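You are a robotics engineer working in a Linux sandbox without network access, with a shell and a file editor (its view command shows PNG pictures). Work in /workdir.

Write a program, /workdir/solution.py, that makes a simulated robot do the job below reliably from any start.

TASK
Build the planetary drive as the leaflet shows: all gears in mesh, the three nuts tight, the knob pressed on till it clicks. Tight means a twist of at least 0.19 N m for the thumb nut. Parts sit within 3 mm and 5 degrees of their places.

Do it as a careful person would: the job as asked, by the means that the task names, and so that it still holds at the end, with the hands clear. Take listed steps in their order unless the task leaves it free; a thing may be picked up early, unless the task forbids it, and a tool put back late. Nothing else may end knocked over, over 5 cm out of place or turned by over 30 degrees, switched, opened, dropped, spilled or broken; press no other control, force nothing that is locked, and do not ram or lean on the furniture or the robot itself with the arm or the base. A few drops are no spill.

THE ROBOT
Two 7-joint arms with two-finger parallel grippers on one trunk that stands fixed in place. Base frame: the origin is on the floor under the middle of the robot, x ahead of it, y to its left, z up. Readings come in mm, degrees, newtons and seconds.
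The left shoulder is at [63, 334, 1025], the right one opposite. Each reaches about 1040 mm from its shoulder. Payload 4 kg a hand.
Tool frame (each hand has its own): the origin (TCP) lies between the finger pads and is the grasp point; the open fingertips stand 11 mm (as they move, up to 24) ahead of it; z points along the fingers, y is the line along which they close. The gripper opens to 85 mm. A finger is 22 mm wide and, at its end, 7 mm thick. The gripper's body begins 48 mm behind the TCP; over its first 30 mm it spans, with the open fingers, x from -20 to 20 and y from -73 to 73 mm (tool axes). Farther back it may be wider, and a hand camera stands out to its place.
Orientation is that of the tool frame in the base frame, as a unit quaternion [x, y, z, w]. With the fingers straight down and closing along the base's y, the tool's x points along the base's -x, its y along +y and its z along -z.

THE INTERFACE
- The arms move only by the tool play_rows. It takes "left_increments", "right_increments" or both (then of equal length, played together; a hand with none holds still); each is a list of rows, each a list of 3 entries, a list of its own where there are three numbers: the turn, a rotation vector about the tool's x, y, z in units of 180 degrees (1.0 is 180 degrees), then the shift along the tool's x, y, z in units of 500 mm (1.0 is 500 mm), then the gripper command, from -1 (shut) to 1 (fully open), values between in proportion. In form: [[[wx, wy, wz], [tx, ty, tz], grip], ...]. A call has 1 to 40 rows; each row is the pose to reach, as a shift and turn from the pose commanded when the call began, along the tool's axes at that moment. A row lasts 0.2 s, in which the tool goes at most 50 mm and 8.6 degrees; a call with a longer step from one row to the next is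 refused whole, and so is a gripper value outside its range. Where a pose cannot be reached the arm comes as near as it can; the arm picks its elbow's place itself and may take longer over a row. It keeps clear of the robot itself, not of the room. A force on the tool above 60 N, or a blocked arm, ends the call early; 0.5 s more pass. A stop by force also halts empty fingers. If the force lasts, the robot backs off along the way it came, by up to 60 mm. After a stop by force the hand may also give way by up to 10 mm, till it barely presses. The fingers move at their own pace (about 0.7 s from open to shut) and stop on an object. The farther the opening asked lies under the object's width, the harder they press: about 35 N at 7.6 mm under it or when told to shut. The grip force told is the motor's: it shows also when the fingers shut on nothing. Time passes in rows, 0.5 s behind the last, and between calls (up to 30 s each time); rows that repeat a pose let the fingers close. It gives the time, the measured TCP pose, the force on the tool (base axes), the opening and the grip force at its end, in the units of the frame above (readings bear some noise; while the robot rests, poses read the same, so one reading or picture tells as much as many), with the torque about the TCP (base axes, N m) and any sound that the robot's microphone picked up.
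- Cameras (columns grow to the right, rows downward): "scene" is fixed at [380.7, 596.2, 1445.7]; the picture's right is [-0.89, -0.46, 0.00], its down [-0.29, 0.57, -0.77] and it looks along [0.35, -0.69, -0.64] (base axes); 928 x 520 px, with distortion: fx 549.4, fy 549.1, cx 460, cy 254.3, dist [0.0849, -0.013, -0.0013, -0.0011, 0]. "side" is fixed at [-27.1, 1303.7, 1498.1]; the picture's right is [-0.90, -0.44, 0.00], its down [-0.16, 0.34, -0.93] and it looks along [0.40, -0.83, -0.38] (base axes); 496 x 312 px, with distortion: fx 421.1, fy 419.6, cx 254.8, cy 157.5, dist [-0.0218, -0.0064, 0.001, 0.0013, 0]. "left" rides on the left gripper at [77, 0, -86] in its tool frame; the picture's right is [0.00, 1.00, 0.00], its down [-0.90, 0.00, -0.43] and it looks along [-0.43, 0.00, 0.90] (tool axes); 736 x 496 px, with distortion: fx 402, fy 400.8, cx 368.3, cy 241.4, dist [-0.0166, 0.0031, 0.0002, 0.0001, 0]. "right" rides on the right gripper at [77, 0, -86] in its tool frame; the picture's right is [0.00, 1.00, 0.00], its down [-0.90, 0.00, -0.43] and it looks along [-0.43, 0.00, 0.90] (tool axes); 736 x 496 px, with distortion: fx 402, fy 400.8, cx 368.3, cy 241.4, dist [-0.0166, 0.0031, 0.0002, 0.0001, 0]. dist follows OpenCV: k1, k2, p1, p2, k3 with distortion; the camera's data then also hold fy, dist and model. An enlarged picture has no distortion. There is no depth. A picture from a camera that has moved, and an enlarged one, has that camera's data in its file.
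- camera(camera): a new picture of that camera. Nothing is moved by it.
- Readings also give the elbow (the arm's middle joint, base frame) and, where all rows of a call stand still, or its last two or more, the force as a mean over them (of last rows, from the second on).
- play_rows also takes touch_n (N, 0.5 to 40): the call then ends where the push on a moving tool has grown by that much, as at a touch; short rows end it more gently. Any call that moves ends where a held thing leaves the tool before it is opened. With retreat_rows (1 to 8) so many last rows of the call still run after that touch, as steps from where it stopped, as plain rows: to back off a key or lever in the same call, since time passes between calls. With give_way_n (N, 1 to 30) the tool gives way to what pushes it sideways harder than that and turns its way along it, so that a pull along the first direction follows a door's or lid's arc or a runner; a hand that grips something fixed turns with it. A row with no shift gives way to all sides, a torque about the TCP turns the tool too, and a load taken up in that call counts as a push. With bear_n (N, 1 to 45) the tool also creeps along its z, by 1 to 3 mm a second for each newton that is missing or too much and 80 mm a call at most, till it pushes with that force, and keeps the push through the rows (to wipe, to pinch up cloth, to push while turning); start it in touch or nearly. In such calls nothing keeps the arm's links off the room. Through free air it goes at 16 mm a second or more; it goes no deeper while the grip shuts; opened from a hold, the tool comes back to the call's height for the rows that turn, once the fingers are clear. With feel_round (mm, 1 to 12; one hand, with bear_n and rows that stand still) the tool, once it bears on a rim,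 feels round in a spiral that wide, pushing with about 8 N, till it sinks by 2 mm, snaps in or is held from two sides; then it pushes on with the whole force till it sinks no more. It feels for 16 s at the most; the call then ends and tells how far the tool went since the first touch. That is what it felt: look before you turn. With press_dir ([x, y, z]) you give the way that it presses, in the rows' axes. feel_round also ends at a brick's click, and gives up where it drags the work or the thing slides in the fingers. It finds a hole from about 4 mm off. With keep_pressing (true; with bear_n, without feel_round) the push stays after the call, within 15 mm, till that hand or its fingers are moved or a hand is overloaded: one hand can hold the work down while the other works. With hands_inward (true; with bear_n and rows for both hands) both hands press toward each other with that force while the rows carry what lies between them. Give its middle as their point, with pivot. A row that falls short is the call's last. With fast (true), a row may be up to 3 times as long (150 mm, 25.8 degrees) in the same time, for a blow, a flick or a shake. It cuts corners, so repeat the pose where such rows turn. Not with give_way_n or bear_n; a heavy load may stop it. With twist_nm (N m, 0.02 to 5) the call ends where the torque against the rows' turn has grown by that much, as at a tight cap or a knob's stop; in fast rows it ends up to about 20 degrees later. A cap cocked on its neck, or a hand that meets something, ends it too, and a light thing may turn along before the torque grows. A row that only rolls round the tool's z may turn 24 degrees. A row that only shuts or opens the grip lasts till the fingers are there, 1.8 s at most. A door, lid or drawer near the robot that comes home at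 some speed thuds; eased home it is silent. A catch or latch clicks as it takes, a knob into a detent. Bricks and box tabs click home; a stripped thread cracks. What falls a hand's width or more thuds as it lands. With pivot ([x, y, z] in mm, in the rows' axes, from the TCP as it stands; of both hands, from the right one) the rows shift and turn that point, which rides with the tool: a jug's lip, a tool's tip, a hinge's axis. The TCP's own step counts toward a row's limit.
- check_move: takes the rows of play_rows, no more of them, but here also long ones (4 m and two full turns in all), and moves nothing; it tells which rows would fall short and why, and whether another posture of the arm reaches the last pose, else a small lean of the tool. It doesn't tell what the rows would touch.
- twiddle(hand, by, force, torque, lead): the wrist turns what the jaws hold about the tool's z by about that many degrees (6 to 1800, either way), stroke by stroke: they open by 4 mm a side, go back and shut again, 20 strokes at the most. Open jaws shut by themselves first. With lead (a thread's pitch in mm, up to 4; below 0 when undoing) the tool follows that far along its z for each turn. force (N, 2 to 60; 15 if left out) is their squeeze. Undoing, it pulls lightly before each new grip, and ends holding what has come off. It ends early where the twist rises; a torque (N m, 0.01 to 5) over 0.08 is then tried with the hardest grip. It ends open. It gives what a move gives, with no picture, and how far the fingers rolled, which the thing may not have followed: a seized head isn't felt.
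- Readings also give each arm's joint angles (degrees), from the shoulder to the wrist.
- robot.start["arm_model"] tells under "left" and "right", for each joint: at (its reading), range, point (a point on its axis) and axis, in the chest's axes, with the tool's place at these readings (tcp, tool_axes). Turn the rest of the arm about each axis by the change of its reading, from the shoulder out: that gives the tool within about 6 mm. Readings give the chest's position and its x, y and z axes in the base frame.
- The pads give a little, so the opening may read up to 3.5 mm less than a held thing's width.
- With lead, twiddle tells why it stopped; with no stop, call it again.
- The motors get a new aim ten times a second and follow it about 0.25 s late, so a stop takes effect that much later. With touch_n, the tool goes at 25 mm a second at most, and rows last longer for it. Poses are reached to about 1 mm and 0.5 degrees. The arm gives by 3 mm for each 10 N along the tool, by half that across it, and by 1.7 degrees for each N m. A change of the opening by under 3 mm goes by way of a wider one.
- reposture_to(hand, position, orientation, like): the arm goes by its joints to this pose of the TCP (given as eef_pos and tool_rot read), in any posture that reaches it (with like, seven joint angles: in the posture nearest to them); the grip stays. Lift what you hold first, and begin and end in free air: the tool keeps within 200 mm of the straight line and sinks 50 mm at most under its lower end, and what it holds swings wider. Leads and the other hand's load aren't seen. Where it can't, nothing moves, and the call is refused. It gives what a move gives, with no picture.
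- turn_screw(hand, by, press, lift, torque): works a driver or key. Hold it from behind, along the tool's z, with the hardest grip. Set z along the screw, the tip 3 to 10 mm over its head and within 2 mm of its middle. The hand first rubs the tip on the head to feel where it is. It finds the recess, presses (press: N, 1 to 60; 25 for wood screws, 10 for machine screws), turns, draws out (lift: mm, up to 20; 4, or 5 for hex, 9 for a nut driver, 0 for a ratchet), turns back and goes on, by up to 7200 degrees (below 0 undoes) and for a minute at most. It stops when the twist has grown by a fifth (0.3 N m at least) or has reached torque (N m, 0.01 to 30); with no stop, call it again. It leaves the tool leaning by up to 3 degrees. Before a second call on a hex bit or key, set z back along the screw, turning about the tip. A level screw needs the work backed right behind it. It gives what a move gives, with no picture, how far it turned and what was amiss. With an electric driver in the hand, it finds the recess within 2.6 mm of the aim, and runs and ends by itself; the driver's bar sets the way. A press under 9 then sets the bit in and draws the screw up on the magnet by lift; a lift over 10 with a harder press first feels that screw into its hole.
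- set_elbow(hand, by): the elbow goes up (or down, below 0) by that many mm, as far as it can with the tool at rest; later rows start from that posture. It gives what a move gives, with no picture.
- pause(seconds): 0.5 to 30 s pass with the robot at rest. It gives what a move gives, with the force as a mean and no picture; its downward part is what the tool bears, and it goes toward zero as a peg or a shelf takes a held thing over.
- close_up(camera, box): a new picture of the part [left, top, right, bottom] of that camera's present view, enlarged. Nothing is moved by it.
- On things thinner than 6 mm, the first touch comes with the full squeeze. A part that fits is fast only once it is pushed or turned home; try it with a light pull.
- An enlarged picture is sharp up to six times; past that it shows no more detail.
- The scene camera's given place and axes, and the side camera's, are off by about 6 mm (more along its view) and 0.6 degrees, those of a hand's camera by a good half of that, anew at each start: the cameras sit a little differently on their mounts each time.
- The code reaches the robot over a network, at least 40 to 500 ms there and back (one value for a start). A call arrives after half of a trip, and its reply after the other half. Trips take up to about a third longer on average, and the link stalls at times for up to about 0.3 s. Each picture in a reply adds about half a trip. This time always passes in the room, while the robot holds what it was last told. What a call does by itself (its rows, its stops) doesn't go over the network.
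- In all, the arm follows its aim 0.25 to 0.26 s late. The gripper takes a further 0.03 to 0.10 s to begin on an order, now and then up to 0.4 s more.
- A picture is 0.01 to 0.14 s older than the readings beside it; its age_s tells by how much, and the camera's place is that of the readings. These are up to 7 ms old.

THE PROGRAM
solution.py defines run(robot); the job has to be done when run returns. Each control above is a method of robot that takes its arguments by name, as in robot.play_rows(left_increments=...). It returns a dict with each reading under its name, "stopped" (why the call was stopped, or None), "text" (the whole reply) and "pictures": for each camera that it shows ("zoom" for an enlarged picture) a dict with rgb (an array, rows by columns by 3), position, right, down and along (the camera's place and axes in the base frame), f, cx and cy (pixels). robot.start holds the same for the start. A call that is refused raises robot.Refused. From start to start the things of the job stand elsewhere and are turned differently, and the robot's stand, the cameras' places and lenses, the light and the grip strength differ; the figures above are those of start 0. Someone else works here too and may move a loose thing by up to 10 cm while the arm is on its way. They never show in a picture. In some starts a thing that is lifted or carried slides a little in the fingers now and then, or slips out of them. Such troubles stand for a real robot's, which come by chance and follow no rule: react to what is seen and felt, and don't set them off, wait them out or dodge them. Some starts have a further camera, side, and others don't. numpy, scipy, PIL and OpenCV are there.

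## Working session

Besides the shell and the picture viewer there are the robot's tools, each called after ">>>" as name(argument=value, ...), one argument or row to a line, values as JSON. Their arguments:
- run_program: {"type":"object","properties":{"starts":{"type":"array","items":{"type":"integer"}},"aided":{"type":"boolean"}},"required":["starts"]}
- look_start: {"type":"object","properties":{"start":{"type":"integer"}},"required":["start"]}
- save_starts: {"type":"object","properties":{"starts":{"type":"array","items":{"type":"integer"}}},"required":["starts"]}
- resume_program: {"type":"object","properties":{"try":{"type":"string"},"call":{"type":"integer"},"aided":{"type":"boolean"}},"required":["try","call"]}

Start 0 reads:
t: 0.0
left_eef_pos: [375.3, 25.3, 1015.3]
left_tool_rot: [0.0, 1.0, 0.0, 0.0]
left_wrist_force: [-0.8, -0.2, -1.0]
left_moment: [-0.04, 0.03, -0.05]
left_gripper_width: 85.2
left_finger_force: 0.0
left_joint angles: [40.4, 19.5, -4.8, 88.5, 1.7, 72.0, 134.6]
left_elbow: [171.5, 241.8, 1421.0]
right_eef_pos: [449.4, -305.2, 1083.7]
right_tool_rot: [0.0, 1.0, 0.0, 0.0]
right_wrist_force: [0.5, 0.1, 0.0]
right_moment: [-0.01, -0.01, -0.01]
right_gripper_width: 85.4
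right_finger_force: 0.0
right_joint angles: [-40.7, 20.5, -62.7, 86.0, 18.2, 84.6, 157.8]
right_elbow: [162.8, -427.0, 1421.2]
chest position: [-0.1, 0.1, 1024.7]
chest axes: [[1.0, 0.0, 0.0], [0.0, 1.0, 0.0], [0.0, 0.0, 1.0]]
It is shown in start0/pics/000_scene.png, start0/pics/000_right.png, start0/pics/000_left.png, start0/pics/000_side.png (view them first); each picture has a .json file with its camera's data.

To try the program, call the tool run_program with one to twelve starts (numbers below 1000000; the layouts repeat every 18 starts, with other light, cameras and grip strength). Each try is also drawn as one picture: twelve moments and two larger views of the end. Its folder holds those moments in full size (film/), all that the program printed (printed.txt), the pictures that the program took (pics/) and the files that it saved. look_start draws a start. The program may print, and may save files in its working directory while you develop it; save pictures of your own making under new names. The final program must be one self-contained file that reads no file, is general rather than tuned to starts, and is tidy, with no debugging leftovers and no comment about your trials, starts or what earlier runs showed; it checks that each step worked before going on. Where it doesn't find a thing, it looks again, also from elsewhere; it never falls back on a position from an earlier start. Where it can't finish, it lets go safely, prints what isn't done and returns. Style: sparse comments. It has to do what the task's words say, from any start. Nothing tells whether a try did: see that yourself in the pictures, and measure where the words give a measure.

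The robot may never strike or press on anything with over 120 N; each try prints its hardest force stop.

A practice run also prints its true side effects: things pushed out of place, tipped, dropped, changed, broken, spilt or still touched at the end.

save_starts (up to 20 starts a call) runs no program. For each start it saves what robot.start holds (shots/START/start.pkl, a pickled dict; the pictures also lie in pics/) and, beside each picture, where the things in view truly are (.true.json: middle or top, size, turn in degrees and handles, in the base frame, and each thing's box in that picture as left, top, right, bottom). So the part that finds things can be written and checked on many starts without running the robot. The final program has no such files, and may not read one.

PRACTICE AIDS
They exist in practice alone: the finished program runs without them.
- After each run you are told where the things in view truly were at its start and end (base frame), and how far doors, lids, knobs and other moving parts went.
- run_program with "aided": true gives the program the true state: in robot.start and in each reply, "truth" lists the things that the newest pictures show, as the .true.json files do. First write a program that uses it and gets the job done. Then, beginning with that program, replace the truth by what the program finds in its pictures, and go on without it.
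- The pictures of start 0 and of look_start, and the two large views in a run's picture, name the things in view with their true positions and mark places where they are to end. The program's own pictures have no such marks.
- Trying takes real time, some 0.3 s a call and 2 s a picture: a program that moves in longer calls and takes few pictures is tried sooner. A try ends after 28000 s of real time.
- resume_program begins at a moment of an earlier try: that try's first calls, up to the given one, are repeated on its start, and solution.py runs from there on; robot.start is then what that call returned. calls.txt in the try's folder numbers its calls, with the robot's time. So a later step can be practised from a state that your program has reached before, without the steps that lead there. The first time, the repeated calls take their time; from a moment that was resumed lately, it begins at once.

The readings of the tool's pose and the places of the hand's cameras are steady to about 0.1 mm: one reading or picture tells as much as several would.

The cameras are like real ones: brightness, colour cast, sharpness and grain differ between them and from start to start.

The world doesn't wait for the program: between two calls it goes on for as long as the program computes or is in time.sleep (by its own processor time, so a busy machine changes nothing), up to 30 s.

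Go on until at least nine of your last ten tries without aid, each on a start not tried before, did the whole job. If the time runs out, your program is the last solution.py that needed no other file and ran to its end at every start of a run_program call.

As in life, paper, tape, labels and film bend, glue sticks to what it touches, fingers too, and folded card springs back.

```bash
cd /workdir; ls -laR . | head -50; cat start0/pics/*.json; nproc; free -g; python3 -c "import cv2, scipy, numpy; print(cv2.__version__, scipy.__version__, numpy.__version__)"
```

```text
.:
total 16
drwxr-xr-x  4 agent agent 4096 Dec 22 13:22 .
drwxr-xr-x 22 root  root  4096 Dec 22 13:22 ..
drwxr-xr-x  2 agent agent 4096 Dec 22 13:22 pics
drwxr-xr-x  3 agent agent 4096 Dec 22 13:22 start0

./pics:
total 8
drwxr-xr-x 2 agent agent 4096 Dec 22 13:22 .
drwxr-xr-x 4 agent agent 4096 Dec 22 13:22 ..

./start0:
total 12
drwxr-xr-x 3 agent agent 4096 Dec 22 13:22 .
drwxr-xr-x 4 agent agent 4096 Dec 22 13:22 ..
drwxr-xr-x 2 agent agent 4096 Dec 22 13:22 pics

./start0/pics:
total 1572
drwxr-xr-x 2 agent agent   4096 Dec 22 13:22 .
drwxr-xr-x 3 agent agent   4096 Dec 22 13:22 ..
-rw-r--r-- 1 agent agent    270 Jan  1  1970 000_left.json
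-rw-r--r-- 1 agent agent 397114 Jan  1  1970 000_left.png
-rw-r--r-- 1 agent agent    272 Jan  1  1970 000_right.json
-rw-r--r-- 1 agent agent 381996 Jan  1  1970 000_right.png
-rw-r--r-- 1 agent agent    275 Jan  1  1970 000_scene.json
-rw-r--r-- 1 agent agent 584445 Jan  1  1970 000_scene.png
-rw-r--r-- 1 agent agent    275 Jan  1  1970 000_side.json
-rw-r--r-- 1 agent agent 213981 Jan  1  1970 000_side.png
{"position": [298.0, 25.5, 1103.0], "right": [0.0001, 1.0, 0.0003], "down": [0.9035, -0.0003, 0.4286], "along": [0.4286, 0.0003, -0.9035], "f": 402.0, "cx": 368.3, "cy": 241.4, "fy": 400.8, "dist": [-0.0166, 0.0031, 0.0002, 0.0001, 0], "model": "radial", "age_s": 0.026}{"position": [372.7, -305.1, 1170.7], "right": [0.0001, 1.0, 0.0006], "down": [0.9034, -0.0004, 0.4289], "along": [0.4289, 0.0005, -0.9034], "f": 402.0, "cx": 368.3, "cy": 241.4, "fy": 400.8, "dist": [-0.0166, 0.0031, 0.0002, 0.0001, 0], "model": "radial", "age_s": 0.036}{"position": [380.7, 596.2, 1445.7], "right": [-0.8904, -0.4552, 0.0], "down": [-0.2898, 0.5669, -0.7711], "along": [0.351, -0.6866, -0.6367], "f": 549.4, "cx": 460.0, "cy": 254.3, "fy": 549.1, "dist": [0.0849, -0.013, -0.0013, -0.0011, 0], "model": "radial", "age_s": 0.039}{"position": [-27.1, 1303.7, 1498.1], "right": [-0.9003, -0.4354, 0.0], "down": [-0.1641, 0.3392, -0.9263], "along": [0.4033, -0.8339, -0.3768], "f": 421.1, "cx": 254.8, "cy": 157.5, "fy": 419.6, "dist": [-0.0218, -0.0064, 0.001, 0.0013, 0], "model": "radial", "age_s": 0.02}2
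               total        used        free      shared  buff/cache   available
Mem:               3           0           3           0           0           3
Swap:              0           0           0
4.12.0 1.16.1 2.3.5
```

View /workdir/start0/pics/000_scene.png

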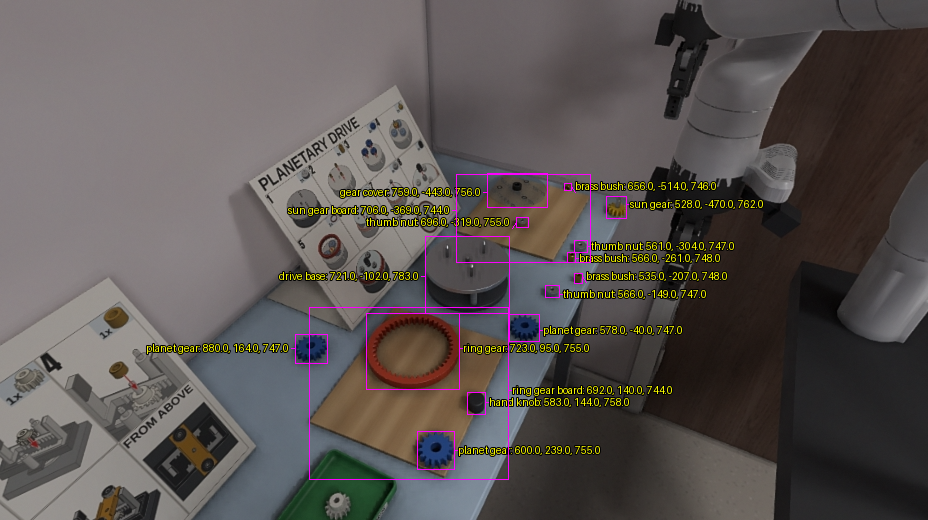

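View /workdir/start0/pics/000_right.png

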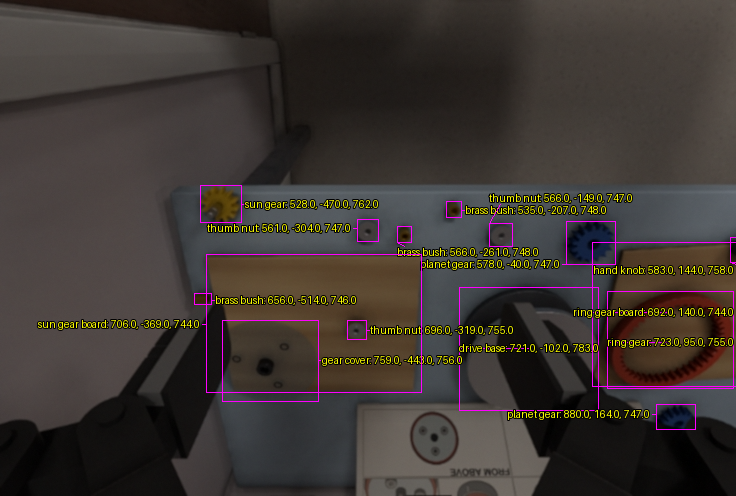

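View /workdir/start0/pics/000_left.png

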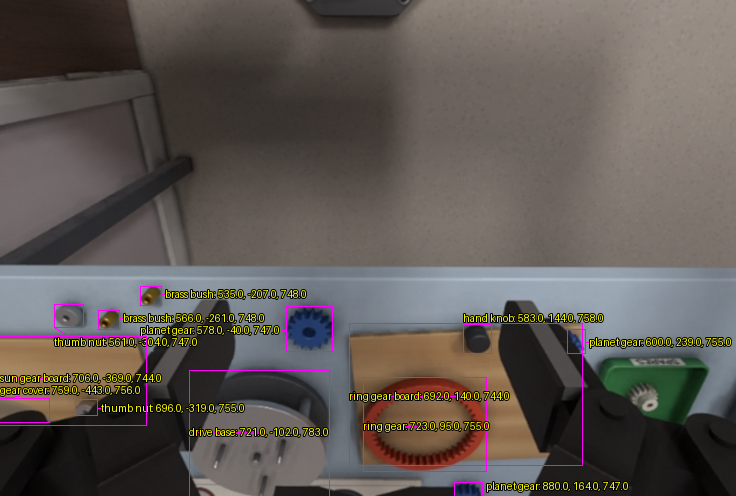

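View /workdir/start0/pics/000_side.png

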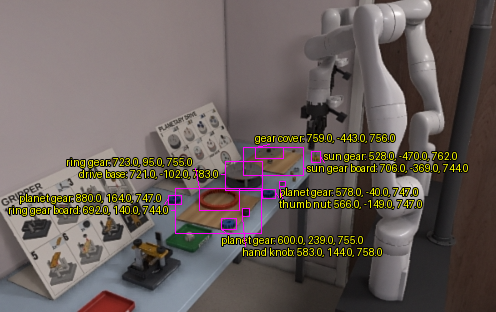

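>>> save_starts(
  starts=[0,1,2,3,4,5,6,7,8,9,10,11,12,13,14,15,16,17],
)

```text
shots/0: start.pkl, pics/000_scene.true.json, pics/000_right.true.json, pics/000_left.true.json, pics/000_side.true.json
shots/1: start.pkl, pics/000_scene.true.json, pics/000_right.true.json, pics/000_left.true.json, pics/000_side.true.json
shots/2: start.pkl, pics/000_scene.true.json, pics/000_right.true.json, pics/000_left.true.json, pics/000_side.true.json
shots/3: start.pkl, pics/000_scene.true.json, pics/000_right.true.json, pics/000_left.true.json, pics/000_side.true.json
shots/4: start.pkl, pics/000_scene.true.json, pics/000_right.true.json, pics/000_left.true.json, pics/000_side.true.json
shots/5: start.pkl, pics/000_scene.true.json, pics/000_right.true.json, pics/000_left.true.json, pics/000_side.true.json
shots/6: start.pkl, pics/000_scene.true.json, pics/000_right.true.json, pics/000_left.true.json, pics/000_side.true.json
shots/7: start.pkl, pics/000_scene.true.json, pics/000_right.true.json, pics/000_left.true.json, pics/000_side.true.json
shots/8: start.pkl, pics/000_scene.true.json, pics/000_right.true.json, pics/000_left.true.json, pics/000_side.true.json
shots/9: start.pkl, pics/000_scene.true.json, pics/000_right.true.json, pics/000_left.true.json, pics/000_side.true.json
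shots/10: start.pkl, pics/000_scene.true.json, pics/000_right.true.json, pics/000_left.true.json, pics/000_side.true.json
shots/11: start.pkl, pics/000_scene.true.json, pics/000_right.true.json, pics/000_left.true.json, pics/000_side.true.json
shots/12: start.pkl, pics/000_scene.true.json, pics/000_right.true.json, pics/000_left.true.json, pics/000_side.true.json
shots/13: start.pkl, pics/000_scene.true.json, pics/000_right.true.json, pics/000_left.true.json, pics/000_side.true.json
shots/14: start.pkl, pics/000_scene.true.json, pics/000_right.true.json, pics/000_left.true.json, pics/000_side.true.json
shots/15: start.pkl, pics/000_scene.true.json, pics/000_right.true.json, pics/000_left.true.json, pics/000_side.true.json
shots/16: start.pkl, pics/000_scene.true.json, pics/000_right.true.json, pics/000_left.true.json, pics/000_side.true.json
shots/17: start.pkl, pics/000_scene.true.json, pics/000_right.true.json, pics/000_left.true.json, pics/000_side.true.json
```

```bash
cd /workdir; ls shots shots/0 shots/0/pics; cat shots/0/pics/*scene*.true.json; python3 -c "
import pickle
d=pickle.load(open('shots/0/start.pkl','rb'))
for k,v in d.items():
    if k!='pictures': print(k,':',v)
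print({k:{a:(b if a!='rgb' else b.shape) for a,b in v.items()} for k,v in d['pictures'].items()})
"
```

```text
shots:
0
1
10
11
12
13
14
15
16
17
2
3
4
5
6
7
8
9

shots/0:
pics
start.pkl

shots/0/pics:
000_left.json
000_left.png
000_left.true.json
000_right.json
000_right.png
000_right.true.json
000_scene.json
000_scene.png
000_scene.true.json
000_side.json
000_side.png
000_side.true.json
{"time_s": 0.0, "things": [{"name": "drive base", "centre": [721.0, -102.0, 783.0], "size": [158.0, 158.0, 87.0], "yaw": -83.0, "tilt": 0, "foot_top_z": [740.0, 827.0], "box": [425, 236, 509, 313]}, {"name": "brass bush", "centre": [656.0, -514.0, 746.0], "size": [14.0, 14.0, 16.0], "yaw": -176.0, "tilt": 90, "foot_top_z": [737.0, 756.0], "box": [564, 183, 571, 190]}, {"name": "planet gear", "centre": [600.0, 239.0, 755.0], "size": [50.0, 50.0, 15.0], "yaw": 155.0, "tilt": 0, "foot_top_z": [748.0, 763.0], "box": [417, 431, 454, 469]}, {"name": "brass bush", "centre": [566.0, -261.0, 748.0], "size": [14.0, 14.0, 16.0], "yaw": 59.0, "tilt": 0, "foot_top_z": [740.0, 756.0], "box": [567, 252, 575, 262]}, {"name": "planet gear", "centre": [578.0, -40.0, 747.0], "size": [50.0, 50.0, 15.0], "yaw": -94.0, "tilt": 0, "foot_top_z": [740.0, 755.0], "box": [509, 314, 539, 341]}, {"name": "brass bush", "centre": [535.0, -207.0, 748.0], "size": [14.0, 14.0, 16.0], "yaw": -119.0, "tilt": 0, "foot_top_z": [740.0, 756.0], "box": [574, 273, 582, 283]}, {"name": "planet gear", "centre": [880.0, 164.0, 747.0], "size": [50.0, 50.0, 15.0], "yaw": 167.0, "tilt": 0, "foot_top_z": [740.0, 755.0], "box": [295, 334, 327, 363]}, {"name": "sun gear", "centre": [528.0, -470.0, 762.0], "size": [41.0, 41.0, 43.0], "yaw": -45.0, "tilt": 0, "foot_top_z": [740.0, 783.0], "box": [606, 196, 626, 218]}, {"name": "ring gear",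 "centre": [723.0, 95.0, 755.0], "size": [151.0, 152.0, 15.0], "yaw": -86.0, "tilt": 0, "foot_top_z": [748.0, 763.0], "box": [366, 313, 459, 389]}, {"name": "gear cover", "centre": [759.0, -443.0, 756.0], "size": [140.0, 140.0, 17.0], "yaw": -73.0, "tilt": 0, "foot_top_z": [748.0, 765.0], "box": [487, 173, 547, 207]}, {"name": "thumb nut", "centre": [696.0, -319.0, 755.0], "size": [25.0, 25.0, 14.0], "yaw": -129.0, "tilt": 0, "foot_top_z": [748.0, 762.0], "box": [516, 217, 528, 227]}, {"name": "thumb nut", "centre": [566.0, -149.0, 747.0], "size": [25.0, 25.0, 14.0], "yaw": -112.0, "tilt": 0, "foot_top_z": [740.0, 754.0], "box": [545, 285, 559, 297]}, {"name": "thumb nut", "centre": [561.0, -304.0, 747.0], "size": [25.0, 25.0, 14.0], "yaw": -90.0, "tilt": 0, "foot_top_z": [740.0, 754.0], "box": [574, 240, 587, 252]}, {"name": "hand knob", "centre": [583.0, 144.0, 758.0], "size": [26.0, 26.0, 20.0], "yaw": 143.0, "tilt": 0, "foot_top_z": [748.0, 768.0], "box": [467, 392, 485, 414]}, {"name": "sun gear board", "centre": [706.0, -369.0, 744.0], "size": [260.0, 220.0, 8.0], "yaw": -90.0, "tilt": 0, "foot_top_z": [740.0, 748.0], "box": [456, 174, 590, 262]}, {"name": "ring gear board", "centre": [692.0, 140.0, 744.0], "size": [260.0, 220.0, 8.0], "yaw": -86.0, "tilt": 0, "foot_top_z": [740.0, 748.0], "box": [309, 307, 508, 479]}]}stopped : None
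text : t: 0.0
left_eef_pos: [375.3, 25.3, 1015.3]
left_tool_rot: [0.0, 1.0, 0.0, 0.0]
left_wrist_force: [-0.8, -0.2, -1.0]
left_moment: [-0.04, 0.03, -0.05]
left_gripper_width: 85.2
left_finger_force: 0.0
left_joint angles: [40.4, 19.5, -4.8, 88.5, 1.7, 72.0, 134.6]
left_elbow: [171.5, 241.8, 1421.0]
right_eef_pos: [449.4, -305.2, 1083.7]
right_tool_rot: [0.0, 1.0, 0.0, 0.0]
right_wrist_force: [0.5, 0.1, 0.0]
right_moment: [-0.01, -0.01, -0.01]
right_gripper_width: 85.4
right_finger_force: 0.0
right_joint angles: [-40.7, 20.5, -62.7, 86.0, 18.2, 84.6, 157.8]
right_elbow: [162.8, -427.0, 1421.2]
chest position: [-0.1, 0.1, 1024.7]
chest axes: [[1.0, 0.0, 0.0], [0.0, 1.0, 0.0], [0.0, 0.0, 1.0]]
t : 0.0
left_eef_pos : [375.3, 25.3, 1015.3]
left_tool_rot : [0.0, 1.0, 0.0, 0.0]
left_wrist_force : [-0.8, -0.2, -1.0]
left_moment : [-0.04, 0.03, -0.05]
left_gripper_width : 85.2
left_finger_force : 0.0
left_joint angles : [40.4, 19.5, -4.8, 88.5, 1.7, 72.0, 134.6]
left_elbow : [171.5, 241.8, 1421.0]
right_eef_pos : [449.4, -305.2, 1083.7]
right_tool_rot : [0.0, 1.0, 0.0, 0.0]
right_wrist_force : [0.5, 0.1, 0.0]
right_moment : [-0.01, -0.01, -0.01]
right_gripper_width : 85.4
right_finger_force : 0.0
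right_joint angles : [-40.7, 20.5, -62.7, 86.0, 18.2, 84.6, 157.8]
right_elbow : [162.8, -427.0, 1421.2]
chest position : [-0.1, 0.1, 1024.7]
chest axes : [[1.0, 0.0, 0.0], [0.0, 1.0, 0.0], [0.0, 0.0, 1.0]]
arm_model : {'left': {'at': [40.41, 19.54, -4.8, 88.48, 1.68, 72.04, 134.56], 'range': [[-175.0, 175.0], [-126.0, 126.0], [-175.0, 175.0], [2.0, 145.0], [-175.0, 175.0], [-117.0, 117.0], [-175.0, 175.0]], 'point': [[60.0, 330.0, -128.4], [63.5, 334.1, 0.0], [121.2, 293.3, 198.3], [170.3, 243.2, 396.7], [304.9, 97.4, 332.6], [375.5, 25.5, 300.0], [375.3, 25.3, 132.5]], 'axis': [[0.0, 0.0, -1.0], [0.6482, 0.7615, 0.0], [0.2547, -0.2168, 0.9424], [0.7059, 0.7077, -0.028], [0.6674, -0.6779, -0.3082], [0.7126, 0.7016, 0.0], [0.0, -0.0001, -1.0]], 'slides': [False, False, False, False, False, False, False], 'tcp': [375.3, 25.3, -9.5], 'tool_axes': [[-1.0, 0.0, 0.0], [0.0, 1.0, -0.0001], [0.0, -0.0001, -1.0]]}, 'right': {'at': [-40.72, 20.52, -62.7, 85.97, 18.24, 84.55, 157.8], 'range': [[-175.0, 175.0], [-126.0, 126.0], [-175.0, 175.0], [2.0, 145.0], [-175.0, 175.0], [-117.0, 117.0], [-175.0, 175.0]], 'point': [[60.0, -330.0, -128.4], [56.5, -334.1, 0.0], [108.2, -387.0, 197.0], [162.0, -429.5, 396.0], [352.0, -345.4, 378.3], [449.6, -305.4, 368.3], [449.6, -305.2, 200.8]], 'axis': [[0.0, 0.0, 1.0], [0.6524, 0.7579, 0.0], [-0.2657, 0.2287, -0.9365], [-0.3315, 0.8905, 0.3115], [-0.9217, -0.3762, 0.0947], [-0.3779, 0.9259, 0.0], [-0.0002, -0.0001, 1.0]], 'slides': [False, False, False, False, False, False, False], 'tcp': [449.6, -305.2, 58.8], 'tool_axes': [[-1.0, 0.0, -0.0002], [0.0, 1.0, 0.0001], [0.0002, 0.0001, -1.0]]}}
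{'scene': {'position': array([ 380.7,  596.2, 1445.7]), 'right': array([-0.8904, -0.4552,  0.    ]), 'down': array([-0.2898,  0.5669, -0.7711]), 'along': array([ 0.351 , -0.6866, -0.6367]), 'f': 549.4, 'cx': 460.0, 'cy': 254.3, 'fy': 549.1, 'dist': array([ 0.0849, -0.013 , -0.0013, -0.0011,  0.    ]), 'model': 'radial', 'age_s': 0.039, 'rgb': (520, 928, 3)}, 'right': {'position': array([ 372.7, -305.1, 1170.7]), 'right': array([1.e-04, 1.e+00, 6.e-04]), 'down': array([ 9.034e-01, -4.000e-04,  4.289e-01]), 'along': array([ 4.289e-01,  5.000e-04, -9.034e-01]), 'f': 402.0, 'cx': 368.3, 'cy': 241.4, 'fy': 400.8, 'dist': array([-0.0166,  0.0031,  0.0002,  0.0001,  0.    ]), 'model': 'radial', 'age_s': 0.036, 'rgb': (496, 736, 3)}, 'left': {'position': array([ 298. ,   25.5, 1103. ]), 'right': array([1.e-04, 1.e+00, 3.e-04]), 'down': array([ 9.035e-01, -3.000e-04,  4.286e-01]), 'along': array([ 4.286e-01,  3.000e-04, -9.035e-01]), 'f': 402.0, 'cx': 368.3, 'cy': 241.4, 'fy': 400.8, 'dist': array([-0.0166,  0.0031,  0.0002,  0.0001,  0.    ]), 'model': 'radial', 'age_s': 0.026, 'rgb': (496, 736, 3)}, 'side': {'position': array([ -27.1, 1303.7, 1498.1]), 'right': array([-0.9003, -0.4354,  0.    ]), 'down': array([-0.1641,  0.3392, -0.9263]), 'along': array([ 0.4033, -0.8339, -0.3768]), 'f': 421.1, 'cx': 254.8, 'cy': 157.5, 'fy': 419.6, 'dist': array([-0.0218, -0.0064,  0.001 ,  0.0013,  0.    ]), 'model': 'radial', 'age_s': 0.02, 'rgb': (312, 496, 3)}}
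```

```bash
cd /workdir; mkdir -p dev tmp; cat > dev/layouts.py <<'E'
import json,glob,pickle,sys
import numpy as np, cv2
for s in range(18):
    d=pickle.load(open(f'shots/{s}/start.pkl','rb'))
    T={}
    for f in glob.glob(f'shots/{s}/pics/*.true.json'):
        for t in json.load(open(f))['things']:
            T[(t['name'],tuple(t['centre']))]=t
    print('==',s,d['left_eef_pos'],d['right_eef_pos'],d['chest position'],{k:(v['rgb'].shape[:2],v['f']) for k,v in d['pictures'].items()}, d['pictures']['scene']['position'])
    print('   '+'; '.join(f"{k[0].replace('gear','g').replace('brass ','').replace('thumb ','')} {int(k[1][0])},{int(k[1][1])},{int(k[1][2])}"+(f" T{t['tilt']}" if t['tilt'] else '')+(f" y{t['yaw']}" if 'base' in k[0] else '') for k,t in sorted(T.items())))
    print('   ',{k[0]:t['size'] for k,t in sorted(T.items())} if s<6 else '')
ims=[cv2.imread(f'shots/{s}/pics/000_scene.png') for s in range(18)]
for k in range(3):
    a=[cv2.resize(i,(928,520)) for i in ims[6*k:6*k+6]]
    cv2.imwrite(f'tmp/scenes{k}.png',np.vstack([np.hstack(a[0:2]),np.hstack(a[2:4]),np.hstack(a[4:6])]))
E
python3 dev/layouts.py
```

```text
== 0 [375.3, 25.3, 1015.3] [449.4, -305.2, 1083.7] [-0.1, 0.1, 1024.7] {'scene': ((520, 928), 549.4), 'right': ((496, 736), 402.0), 'left': ((496, 736), 402.0), 'side': ((312, 496), 421.1)} [ 380.7  596.2 1445.7]
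   bush 535,-207,748; bush 566,-261,748; bush 656,-514,746 T90; drive base 721,-102,783 y-83.0; g cover 759,-443,756; hand knob 583,144,758; planet g 578,-40,747; planet g 600,239,755; planet g 880,164,747; ring g 723,95,755; ring g board 692,140,744; sun g 528,-470,762; sun g board 706,-369,744; nut 561,-304,747; nut 566,-149,747; nut 696,-319,755
    {'brass bush': [14.0, 14.0, 16.0], 'drive base': [158.0, 158.0, 87.0], 'gear cover': [140.0, 140.0, 17.0], 'hand knob': [26.0, 26.0, 20.0], 'planet gear': [50.0, 50.0, 15.0], 'ring gear': [151.0, 152.0, 15.0], 'ring gear board': [260.0, 220.0, 8.0], 'sun gear': [41.0, 41.0, 43.0], 'sun gear board': [260.0, 220.0, 8.0], 'thumb nut': [25.0, 25.0, 14.0]}
== 1 [450.7, 92.7, 1062.3] [486.4, -323.6, 1074.5] [-0.1, -0.2, 1025.0] {'scene': ((520, 928), 489.9), 'right': ((496, 736), 402.0), 'left': ((496, 736), 402.0), 'side': ((312, 496), 421.1)} [ 800.   589.5 1488. ]
   bush 573,-512,748; bush 622,-336,756; bush 768,-299,756; drive base 732,-110,783 y-90.0; g cover 793,-435,756; hand knob 573,54,750; planet g 584,111,753 T13; planet g 614,207,755; planet g 881,183,747; ring g 744,63,755; ring g board 707,135,744; sun g 572,-90,762; sun g board 707,-355,744; nut 557,-258,747; nut 565,-192,747; nut 655,-218,751 T48
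    {'brass bush': [14.0, 14.0, 16.0], 'drive base': [158.0, 158.0, 87.0], 'gear cover': [140.0, 140.0, 17.0], 'hand knob': [26.0, 26.0, 20.0], 'planet gear': [50.0, 50.0, 15.0], 'ring gear': [151.0, 152.0, 15.0], 'ring gear board': [260.0, 220.0, 8.0], 'sun gear': [41.0, 41.0, 43.0], 'sun gear board': [260.0, 220.0, 8.0], 'thumb nut': [25.0, 25.0, 14.0]}
== 2 [517.1, 167.0, 1041.8] [517.6, -393.2, 1051.0] [0.0, 0.1, 1025.0] {'scene': ((520, 928), 649.5), 'right': ((496, 736), 402.0), 'left': ((496, 736), 402.0), 'side': ((312, 496), 421.1)} [ 887.8  819.7 1857.5]
   bush 553,-241,748; bush 569,-130,748; bush 612,-47,748; drive base 736,-73,783 y-94.0; g cover 730,-391,756; hand knob 563,116,753 T98; planet g 572,270,753 T13; planet g 743,295,755; planet g 892,279,747; ring g 719,147,755; ring g board 692,195,744; sun g 597,12,762; sun g board 707,-305,744; nut 569,-338,747; nut 634,-221,755; nut 683,-256,755
    {'brass bush': [14.0, 14.0, 16.0], 'drive base': [158.0, 158.0, 87.0], 'gear cover': [140.0, 140.0, 17.0], 'hand knob': [26.0, 26.0, 20.0], 'planet gear': [50.0, 50.0, 15.0], 'ring gear': [151.0, 152.0, 15.0], 'ring gear board': [260.0, 220.0, 8.0], 'sun gear': [41.0, 41.0, 43.0], 'sun gear board': [260.0, 220.0, 8.0], 'thumb nut': [25.0, 25.0, 14.0]}
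== 3 [374.6, 33.0, 1022.8] [489.0, -342.4, 1096.8] [0.1, 0.2, 1024.8] {'scene': ((520, 928), 587.6), 'right': ((496, 736), 402.0), 'left': ((496, 736), 402.0), 'side': ((312, 496), 421.1)} [ 233.   630.8 1414.1]
   bush 568,-390,748; bush 769,-222,756; bush 822,-279,756; drive base 717,-109,783 y-94.0; g cover 752,-398,756; hand knob 582,-228,750; planet g 562,272,747; planet g 563,105,747; planet g 826,253,753 T14; ring g 735,88,755; ring g board 707,135,744; sun g 592,-54,762; sun g board 715,-344,744; nut 562,-129,747; nut 725,-513,747; nut 737,-299,755
    {'brass bush': [14.0, 14.0, 16.0], 'drive base': [158.0, 158.0, 87.0], 'gear cover': [140.0, 140.0, 17.0], 'hand knob': [26.0, 26.0, 20.0], 'planet gear': [50.0, 50.0, 15.0], 'ring gear': [151.0, 152.0, 15.0], 'ring gear board': [260.0, 220.0, 8.0], 'sun gear': [41.0, 41.0, 43.0], 'sun gear board': [260.0, 220.0, 8.0], 'thumb nut': [25.0, 25.0, 14.0]}
== 4 [419.2, 466.2, 1109.4] [376.0, 5.6, 1018.6] [-0.0, 0.1, 1024.8] {'scene': ((520, 928), 623.4), 'right': ((496, 736), 402.0), 'left': ((496, 736), 402.0), 'side': ((312, 496), 421.1)} [-306.4  588.6 1564. ]Traceback (most recent call last):
  File "/workdir/dev/layouts.py", line 10, in <module>
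    print('   '+'; '.join(f"{k[0].replace('gear','g').replace('brass ','').replace('thumb ','')} {int(k[1][0])},{int(k[1][1])},{int(k[1][2])}"+(f" T{t['tilt']}" if t['tilt'] else '')+(f" y{t['yaw']}" if 'base' in k[0] else '') for k,t in sorted(T.items())))
                ~~~~~~~~~^^^^^^^^^^^^^^^^^^^^^^^^^^^^^^^^^^^^^^^^^^^^^^^^^^^^^^^^^^^^^^^^^^^^^^^^^^^^^^^^^^^^^^^^^^^^^^^^^^^^^^^^^^^^^^^^^^^^^^^^^^^^^^^^^^^^^^^^^^^^^^^^^^^^^^^^^^^^^^^^^^^^^^^^^^^^^^^^^^^^^^^^^^^^^^^^^^^^^^^^^^^^^^^^^^^^^^^^^^^^^^^^^^^^^^^
  File "/workdir/dev/layouts.py", line 10, in <genexpr>
    print('   '+'; '.join(f"{k[0].replace('gear','g').replace('brass ','').replace('thumb ','')} {int(k[1][0])},{int(k[1][1])},{int(k[1][2])}"+(f" T{t['tilt']}" if t['tilt'] else '')+(f" y{t['yaw']}" if 'base' in k[0] else '') for k,t in sorted(T.items())))
                                                                                                                                                                    ~^^^^^^^^
KeyError: 'tilt'
```

View /workdir/tmp/scenes0.png

```text
The path /workdir/tmp/scenes0.png does not exist. Please provide a valid path.
```

```bash
cd /workdir; sed -i "s/if t\['tilt'\] else/if t.get('tilt') else/; s/if s<6 else/if s==4 else/; s/for s in range(18):$/for s in range(4,18):/" dev/layouts.py; python3 dev/layouts.py
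```

```text
== 4 [419.2, 466.2, 1109.4] [376.0, 5.6, 1018.6] [-0.0, 0.1, 1024.8] {'scene': ((520, 928), 623.4), 'right': ((496, 736), 402.0), 'left': ((496, 736), 402.0), 'side': ((312, 496), 421.1)} [-306.4  588.6 1564. ]
   bush 501,450,748; bush 557,379,756; bush 813,221,748; door 334,-334,999; drive base 561,552,783 y-43.0; g cover 776,333,756; hand knob 284,719,758; planet g 147,732,747; planet g 289,895,747; planet g 477,942,747; ring g 369,634,755; ring g board 369,701,744; sun g 479,392,762; nut 439,447,747; nut 704,146,747; nut 859,441,747Traceback (most recent call last):
  File "/workdir/dev/layouts.py", line 11, in <module>
    print('   ',{k[0]:t['size'] for k,t in sorted(T.items())} if s==4 else '')
                      ~^^^^^^^^
KeyError: 'size'
```

View /workdir/tmp/scenes0.png

```text
The path /workdir/tmp/scenes0.png does not exist. Please provide a valid path.
```

```bash
cd /workdir; sed -i "s/t\['size'\]/t.get('size')/; s/if s==4 else/if s==40 else/;s/for s in range(4,18):$/for s in range(5,18):/" dev/layouts.py; python3 dev/layouts.py
```

```text
== 5 [538.7, 70.1, 1077.1] [538.9, -320.6, 1000.8] [-0.0, 0.1, 1024.6] {'scene': ((520, 928), 627.1), 'right': ((496, 736), 402.0), 'left': ((496, 736), 402.0), 'side': ((312, 496), 421.1)} [ 317.   675.5 1417.1]
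   bush 537,-373,748; bush 569,-315,748; bush 602,-108,748; drive base 731,-94,783 y-89.0; g cover 742,-410,756; hand knob 615,-41,750; planet g 560,257,755 T18; planet g 673,249,755; planet g 856,256,747; ring g 701,104,755; ring g board 673,151,744; sun g 586,-204,762; sun g board 707,-355,744; nut 590,-275,750 T47; nut 674,-297,755; nut 889,-376,747
    
== 6 [537.4, 82.8, 1021.1] [441.4, -317.2, 1074.4] [0.1, 0.0, 1024.6] {'scene': ((520, 928), 607.1), 'right': ((496, 736), 402.0), 'left': ((496, 736), 402.0), 'side': ((312, 496), 421.1)} [ 287.1  636.1 1495.1]
   bush 575,20,748; bush 678,-461,748; bush 908,-323,748; drive base 701,-66,783 y-82.0; g cover 742,-360,756; hand knob 555,92,750; planet g 562,187,747; planet g 571,266,747; planet g 798,342,752 T12; ring g 744,150,755; ring g board 716,198,744; sun g 566,-82,762; sun g board 707,-305,744; nut 546,-419,747; nut 623,-205,755; nut 855,-357,747
    
== 7 [539.1, 70.7, 1045.5] [478.8, -404.9, 1020.6] [-0.1, 0.0, 1024.9] {'scene': ((520, 928), 603.8), 'right': ((496, 736), 402.0), 'left': ((496, 736), 402.0), 'side': ((312, 496), 421.1)} [ 419.   718.7 1418.9]
   bush 554,-205,748; bush 560,43,748; bush 627,-361,756; drive base 730,-57,783 y-95.0; g cover 788,-378,756; hand knob 602,241,758; planet g 559,162,747; planet g 695,310,755; planet g 984,227,747; ring g 735,138,755; ring g board 707,185,744; sun g 599,-85,762; sun g board 707,-305,744; nut 537,-113,747; nut 568,-287,747; nut 585,-464,747
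    
== 8 [538.0, 76.1, 1060.2] [474.3, -265.2, 1072.8] [-0.0, 0.1, 1024.8] {'scene': ((520, 928), 579.7), 'right': ((496, 736), 402.0), 'left': ((496, 736), 402.0), 'side': ((312, 496), 421.1)} [ 288.7  567.6 1465.5]
   bush 552,-365,748; bush 569,-99,748; bush 616,-35,748; drive base 733,-110,783 y-90.0; g cover 758,-380,756; hand knob 616,-81,750; planet g 564,126,755; planet g 567,272,754 T15; planet g 640,236,755; ring g 691,90,755; ring g board 663,137,744; sun g 556,-243,762; sun g board 716,-360,744; nut 557,-307,747; nut 605,-178,747; nut 724,-500,750 T32
    
== 9 [376.4, 9.6, 1036.9] [454.0, -449.0, 1050.0] [0.2, 0.0, 1024.7] {'scene': ((520, 928), 601.7), 'right': ((496, 736), 402.0), 'left': ((496, 736), 402.0), 'side': ((312, 496), 421.1)} [ 320.5  384.5 1582.4]
   bush 562,-521,748; bush 721,-605,748; bush 837,-354,746 T90; drive base 660,-206,783 y16.0; g cover 742,-510,756; hand knob 521,-198,750; planet g 552,61,747; planet g 581,-30,752 T12; planet g 956,71,747; ring g 735,-12,755; ring g board 707,35,744; sun g 661,-347,770; sun g board 707,-455,744; nut 548,-338,747; nut 618,-453,755; nut 733,-365,755
    
== 10 [437.8, 530.3, 1048.9] [372.9, 50.1, 1008.3] [0.2, -0.0, 1024.9] {'scene': ((520, 928), 686.8), 'right': ((496, 736), 402.0), 'left': ((496, 736), 402.0), 'side': ((312, 496), 393.9)} [-211.9  617.3 1467.9]
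   bush 526,273,748; bush 706,151,756; bush 728,309,756; drive base 595,440,783 y-45.0; g cover 870,233,756; hand knob 557,313,750; leaflet 743,587,873; planet g 351,641,755; planet g 480,332,747; planet g 528,794,747; ring g 447,556,755; ring g board 395,572,744; sun g 760,352,770; nut 662,283,755; nut 674,222,755; nut 768,73,750 T45
    
== 11 [375.1, 26.5, 1021.8] [441.2, -409.4, 1110.6] [0.1, 0.0, 1024.8] {'scene': ((520, 928), 511.0), 'right': ((496, 736), 402.0), 'left': ((496, 736), 402.0), 'side': ((312, 496), 421.1)} [ 416.2  602.2 1462.2]
   bush 567,-195,748; bush 603,-341,756; bush 883,-426,748; drive base 686,-167,783 y95.0; g cover 743,-525,756; hand knob 560,246,750; planet g 555,-95,747; planet g 718,196,755; planet g 954,143,747; ring g 731,33,755; ring g board 702,80,744; sun g 784,-388,770; sun g board 694,-420,744; nut 535,-502,747; nut 605,-268,752 T90; nut 708,-313,755
    
== 12 [528.8, 125.9, 1009.5] [466.7, -278.2, 1041.9] [0.1, -0.0, 1024.8] {'scene': ((520, 928), 646.6), 'right': ((496, 736), 402.0), 'left': ((496, 736), 402.0), 'side': ((312, 496), 421.1)} [ 248.5  641.6 1403.8]
   bush 569,-51,748; bush 569,4,748; bush 576,122,748; drive base 710,-54,783 y-89.0; g cover 732,-338,756; hand knob 593,-88,750; planet g 586,178,752 T11; planet g 591,283,752 T12; planet g 832,256,754 T17; ring g 744,137,755; ring g board 716,185,744; sun g 604,-284,770; sun g board 698,-282,744; nut 545,-117,747; nut 557,-175,747; nut 705,-213,755
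    
== 13 [376.1, 9.9, 1054.2] [427.5, -335.6, 1094.4] [0.1, -0.1, 1024.7] {'scene': ((520, 928), 663.6), 'right': ((496, 736), 402.0), 'left': ((496, 736), 402.0), 'side': ((312, 496), 421.1)} [ 159.2  526.9 1427.4]
   bush 565,-188,748; bush 568,-349,748; bush 724,-493,748; drive base 726,-117,783 y-82.0; g cover 687,-327,756; hand knob 554,176,750; planet g 581,-7,752 T11; planet g 796,285,747; planet g 922,172,747; ring g 734,80,755; sun g 569,-130,762; sun g board 707,-355,744; nut 548,-232,747; nut 552,-465,747; nut 928,-395,747
    
== 14 [518.5, 162.7, 1030.8] [467.2, -278.0, 1043.4] [-0.1, 0.0, 1025.0] {'scene': ((520, 928), 699.6), 'right': ((496, 736), 402.0), 'left': ((496, 736), 402.0), 'side': ((312, 496), 421.1)} [ 777.7  863.8 1767.5]
   bush 545,-148,748; bush 568,-472,748; bush 569,-187,748; drive base 711,-97,783 y-89.0; g cover 750,-421,756; hand knob 897,169,750; new pinion 677,360,754; planet g 568,108,754 T15; planet g 578,305,747; planet g 777,274,753 T12; ring g 714,85,755; ring g board 687,133,744; sun g 568,-300,762; nut 568,-43,747; nut 671,-260,755; nut 786,-312,755
    
== 15 [512.5, 180.3, 1048.0] [448.7, -306.2, 1067.2] [-0.2, 0.0, 1024.8] {'scene': ((520, 928), 668.0), 'right': ((496, 736), 402.0), 'left': ((496, 736), 402.0), 'side': ((312, 496), 421.1)} [ 781.3  656.4 1929.9]
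   bush 575,-138,748; bush 629,7,748; bush 705,36,748; drive base 736,-74,783 y-89.0; g cover 720,-400,756; hand knob 571,-68,750; new pinion 677,410,754; planet g 536,44,747; planet g 560,285,747; planet g 729,269,755; ring g 735,138,755; ring g board 707,185,744; sun g 561,-268,762; nut 557,-180,747; nut 618,-122,747; nut 740,-257,755
    
== 16 [455.4, 65.6, 1079.6] [508.5, -366.9, 1026.1] [-0.2, -0.3, 1024.6] {'scene': ((520, 928), 566.5), 'right': ((496, 736), 402.0), 'left': ((496, 736), 402.0), 'side': ((312, 496), 421.1)} [ 192.   540.9 1425.8]
   bush 560,-386,748; bush 637,-340,756; bush 781,-299,756; drive base 726,-107,783 y-92.0; g cover 769,-451,756; hand knob 531,98,750; planet g 568,301,747; planet g 587,-91,747; planet g 870,189,747; ring g 720,103,755; ring g board 681,133,744; sun g 598,-451,770; sun g board 705,-367,744; nut 554,-330,747; nut 593,-185,747; nut 666,-263,755
    
== 17 [454.3, 71.2, 1072.7] [466.6, -418.9, 1016.0] [0.0, -0.1, 1024.9] {'scene': ((520, 928), 622.5), 'right': ((496, 736), 402.0), 'left': ((496, 736), 402.0), 'side': ((312, 496), 421.1)} [ 522.2  604.9 1567.6]
   bush 551,-451,748; bush 568,-167,748; bush 648,-364,756; drive base 731,-93,783 y-88.0; g cover 745,-407,756; hand knob 567,-243,750; planet g 592,167,754 T16; planet g 596,-95,747; planet g 923,238,747; ring g 735,88,755; ring g board 707,135,744; sun g 559,-351,762; sun g board 712,-350,744; nut 559,-294,747; nut 616,-485,750 T47; nut 749,-511,747
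    
```

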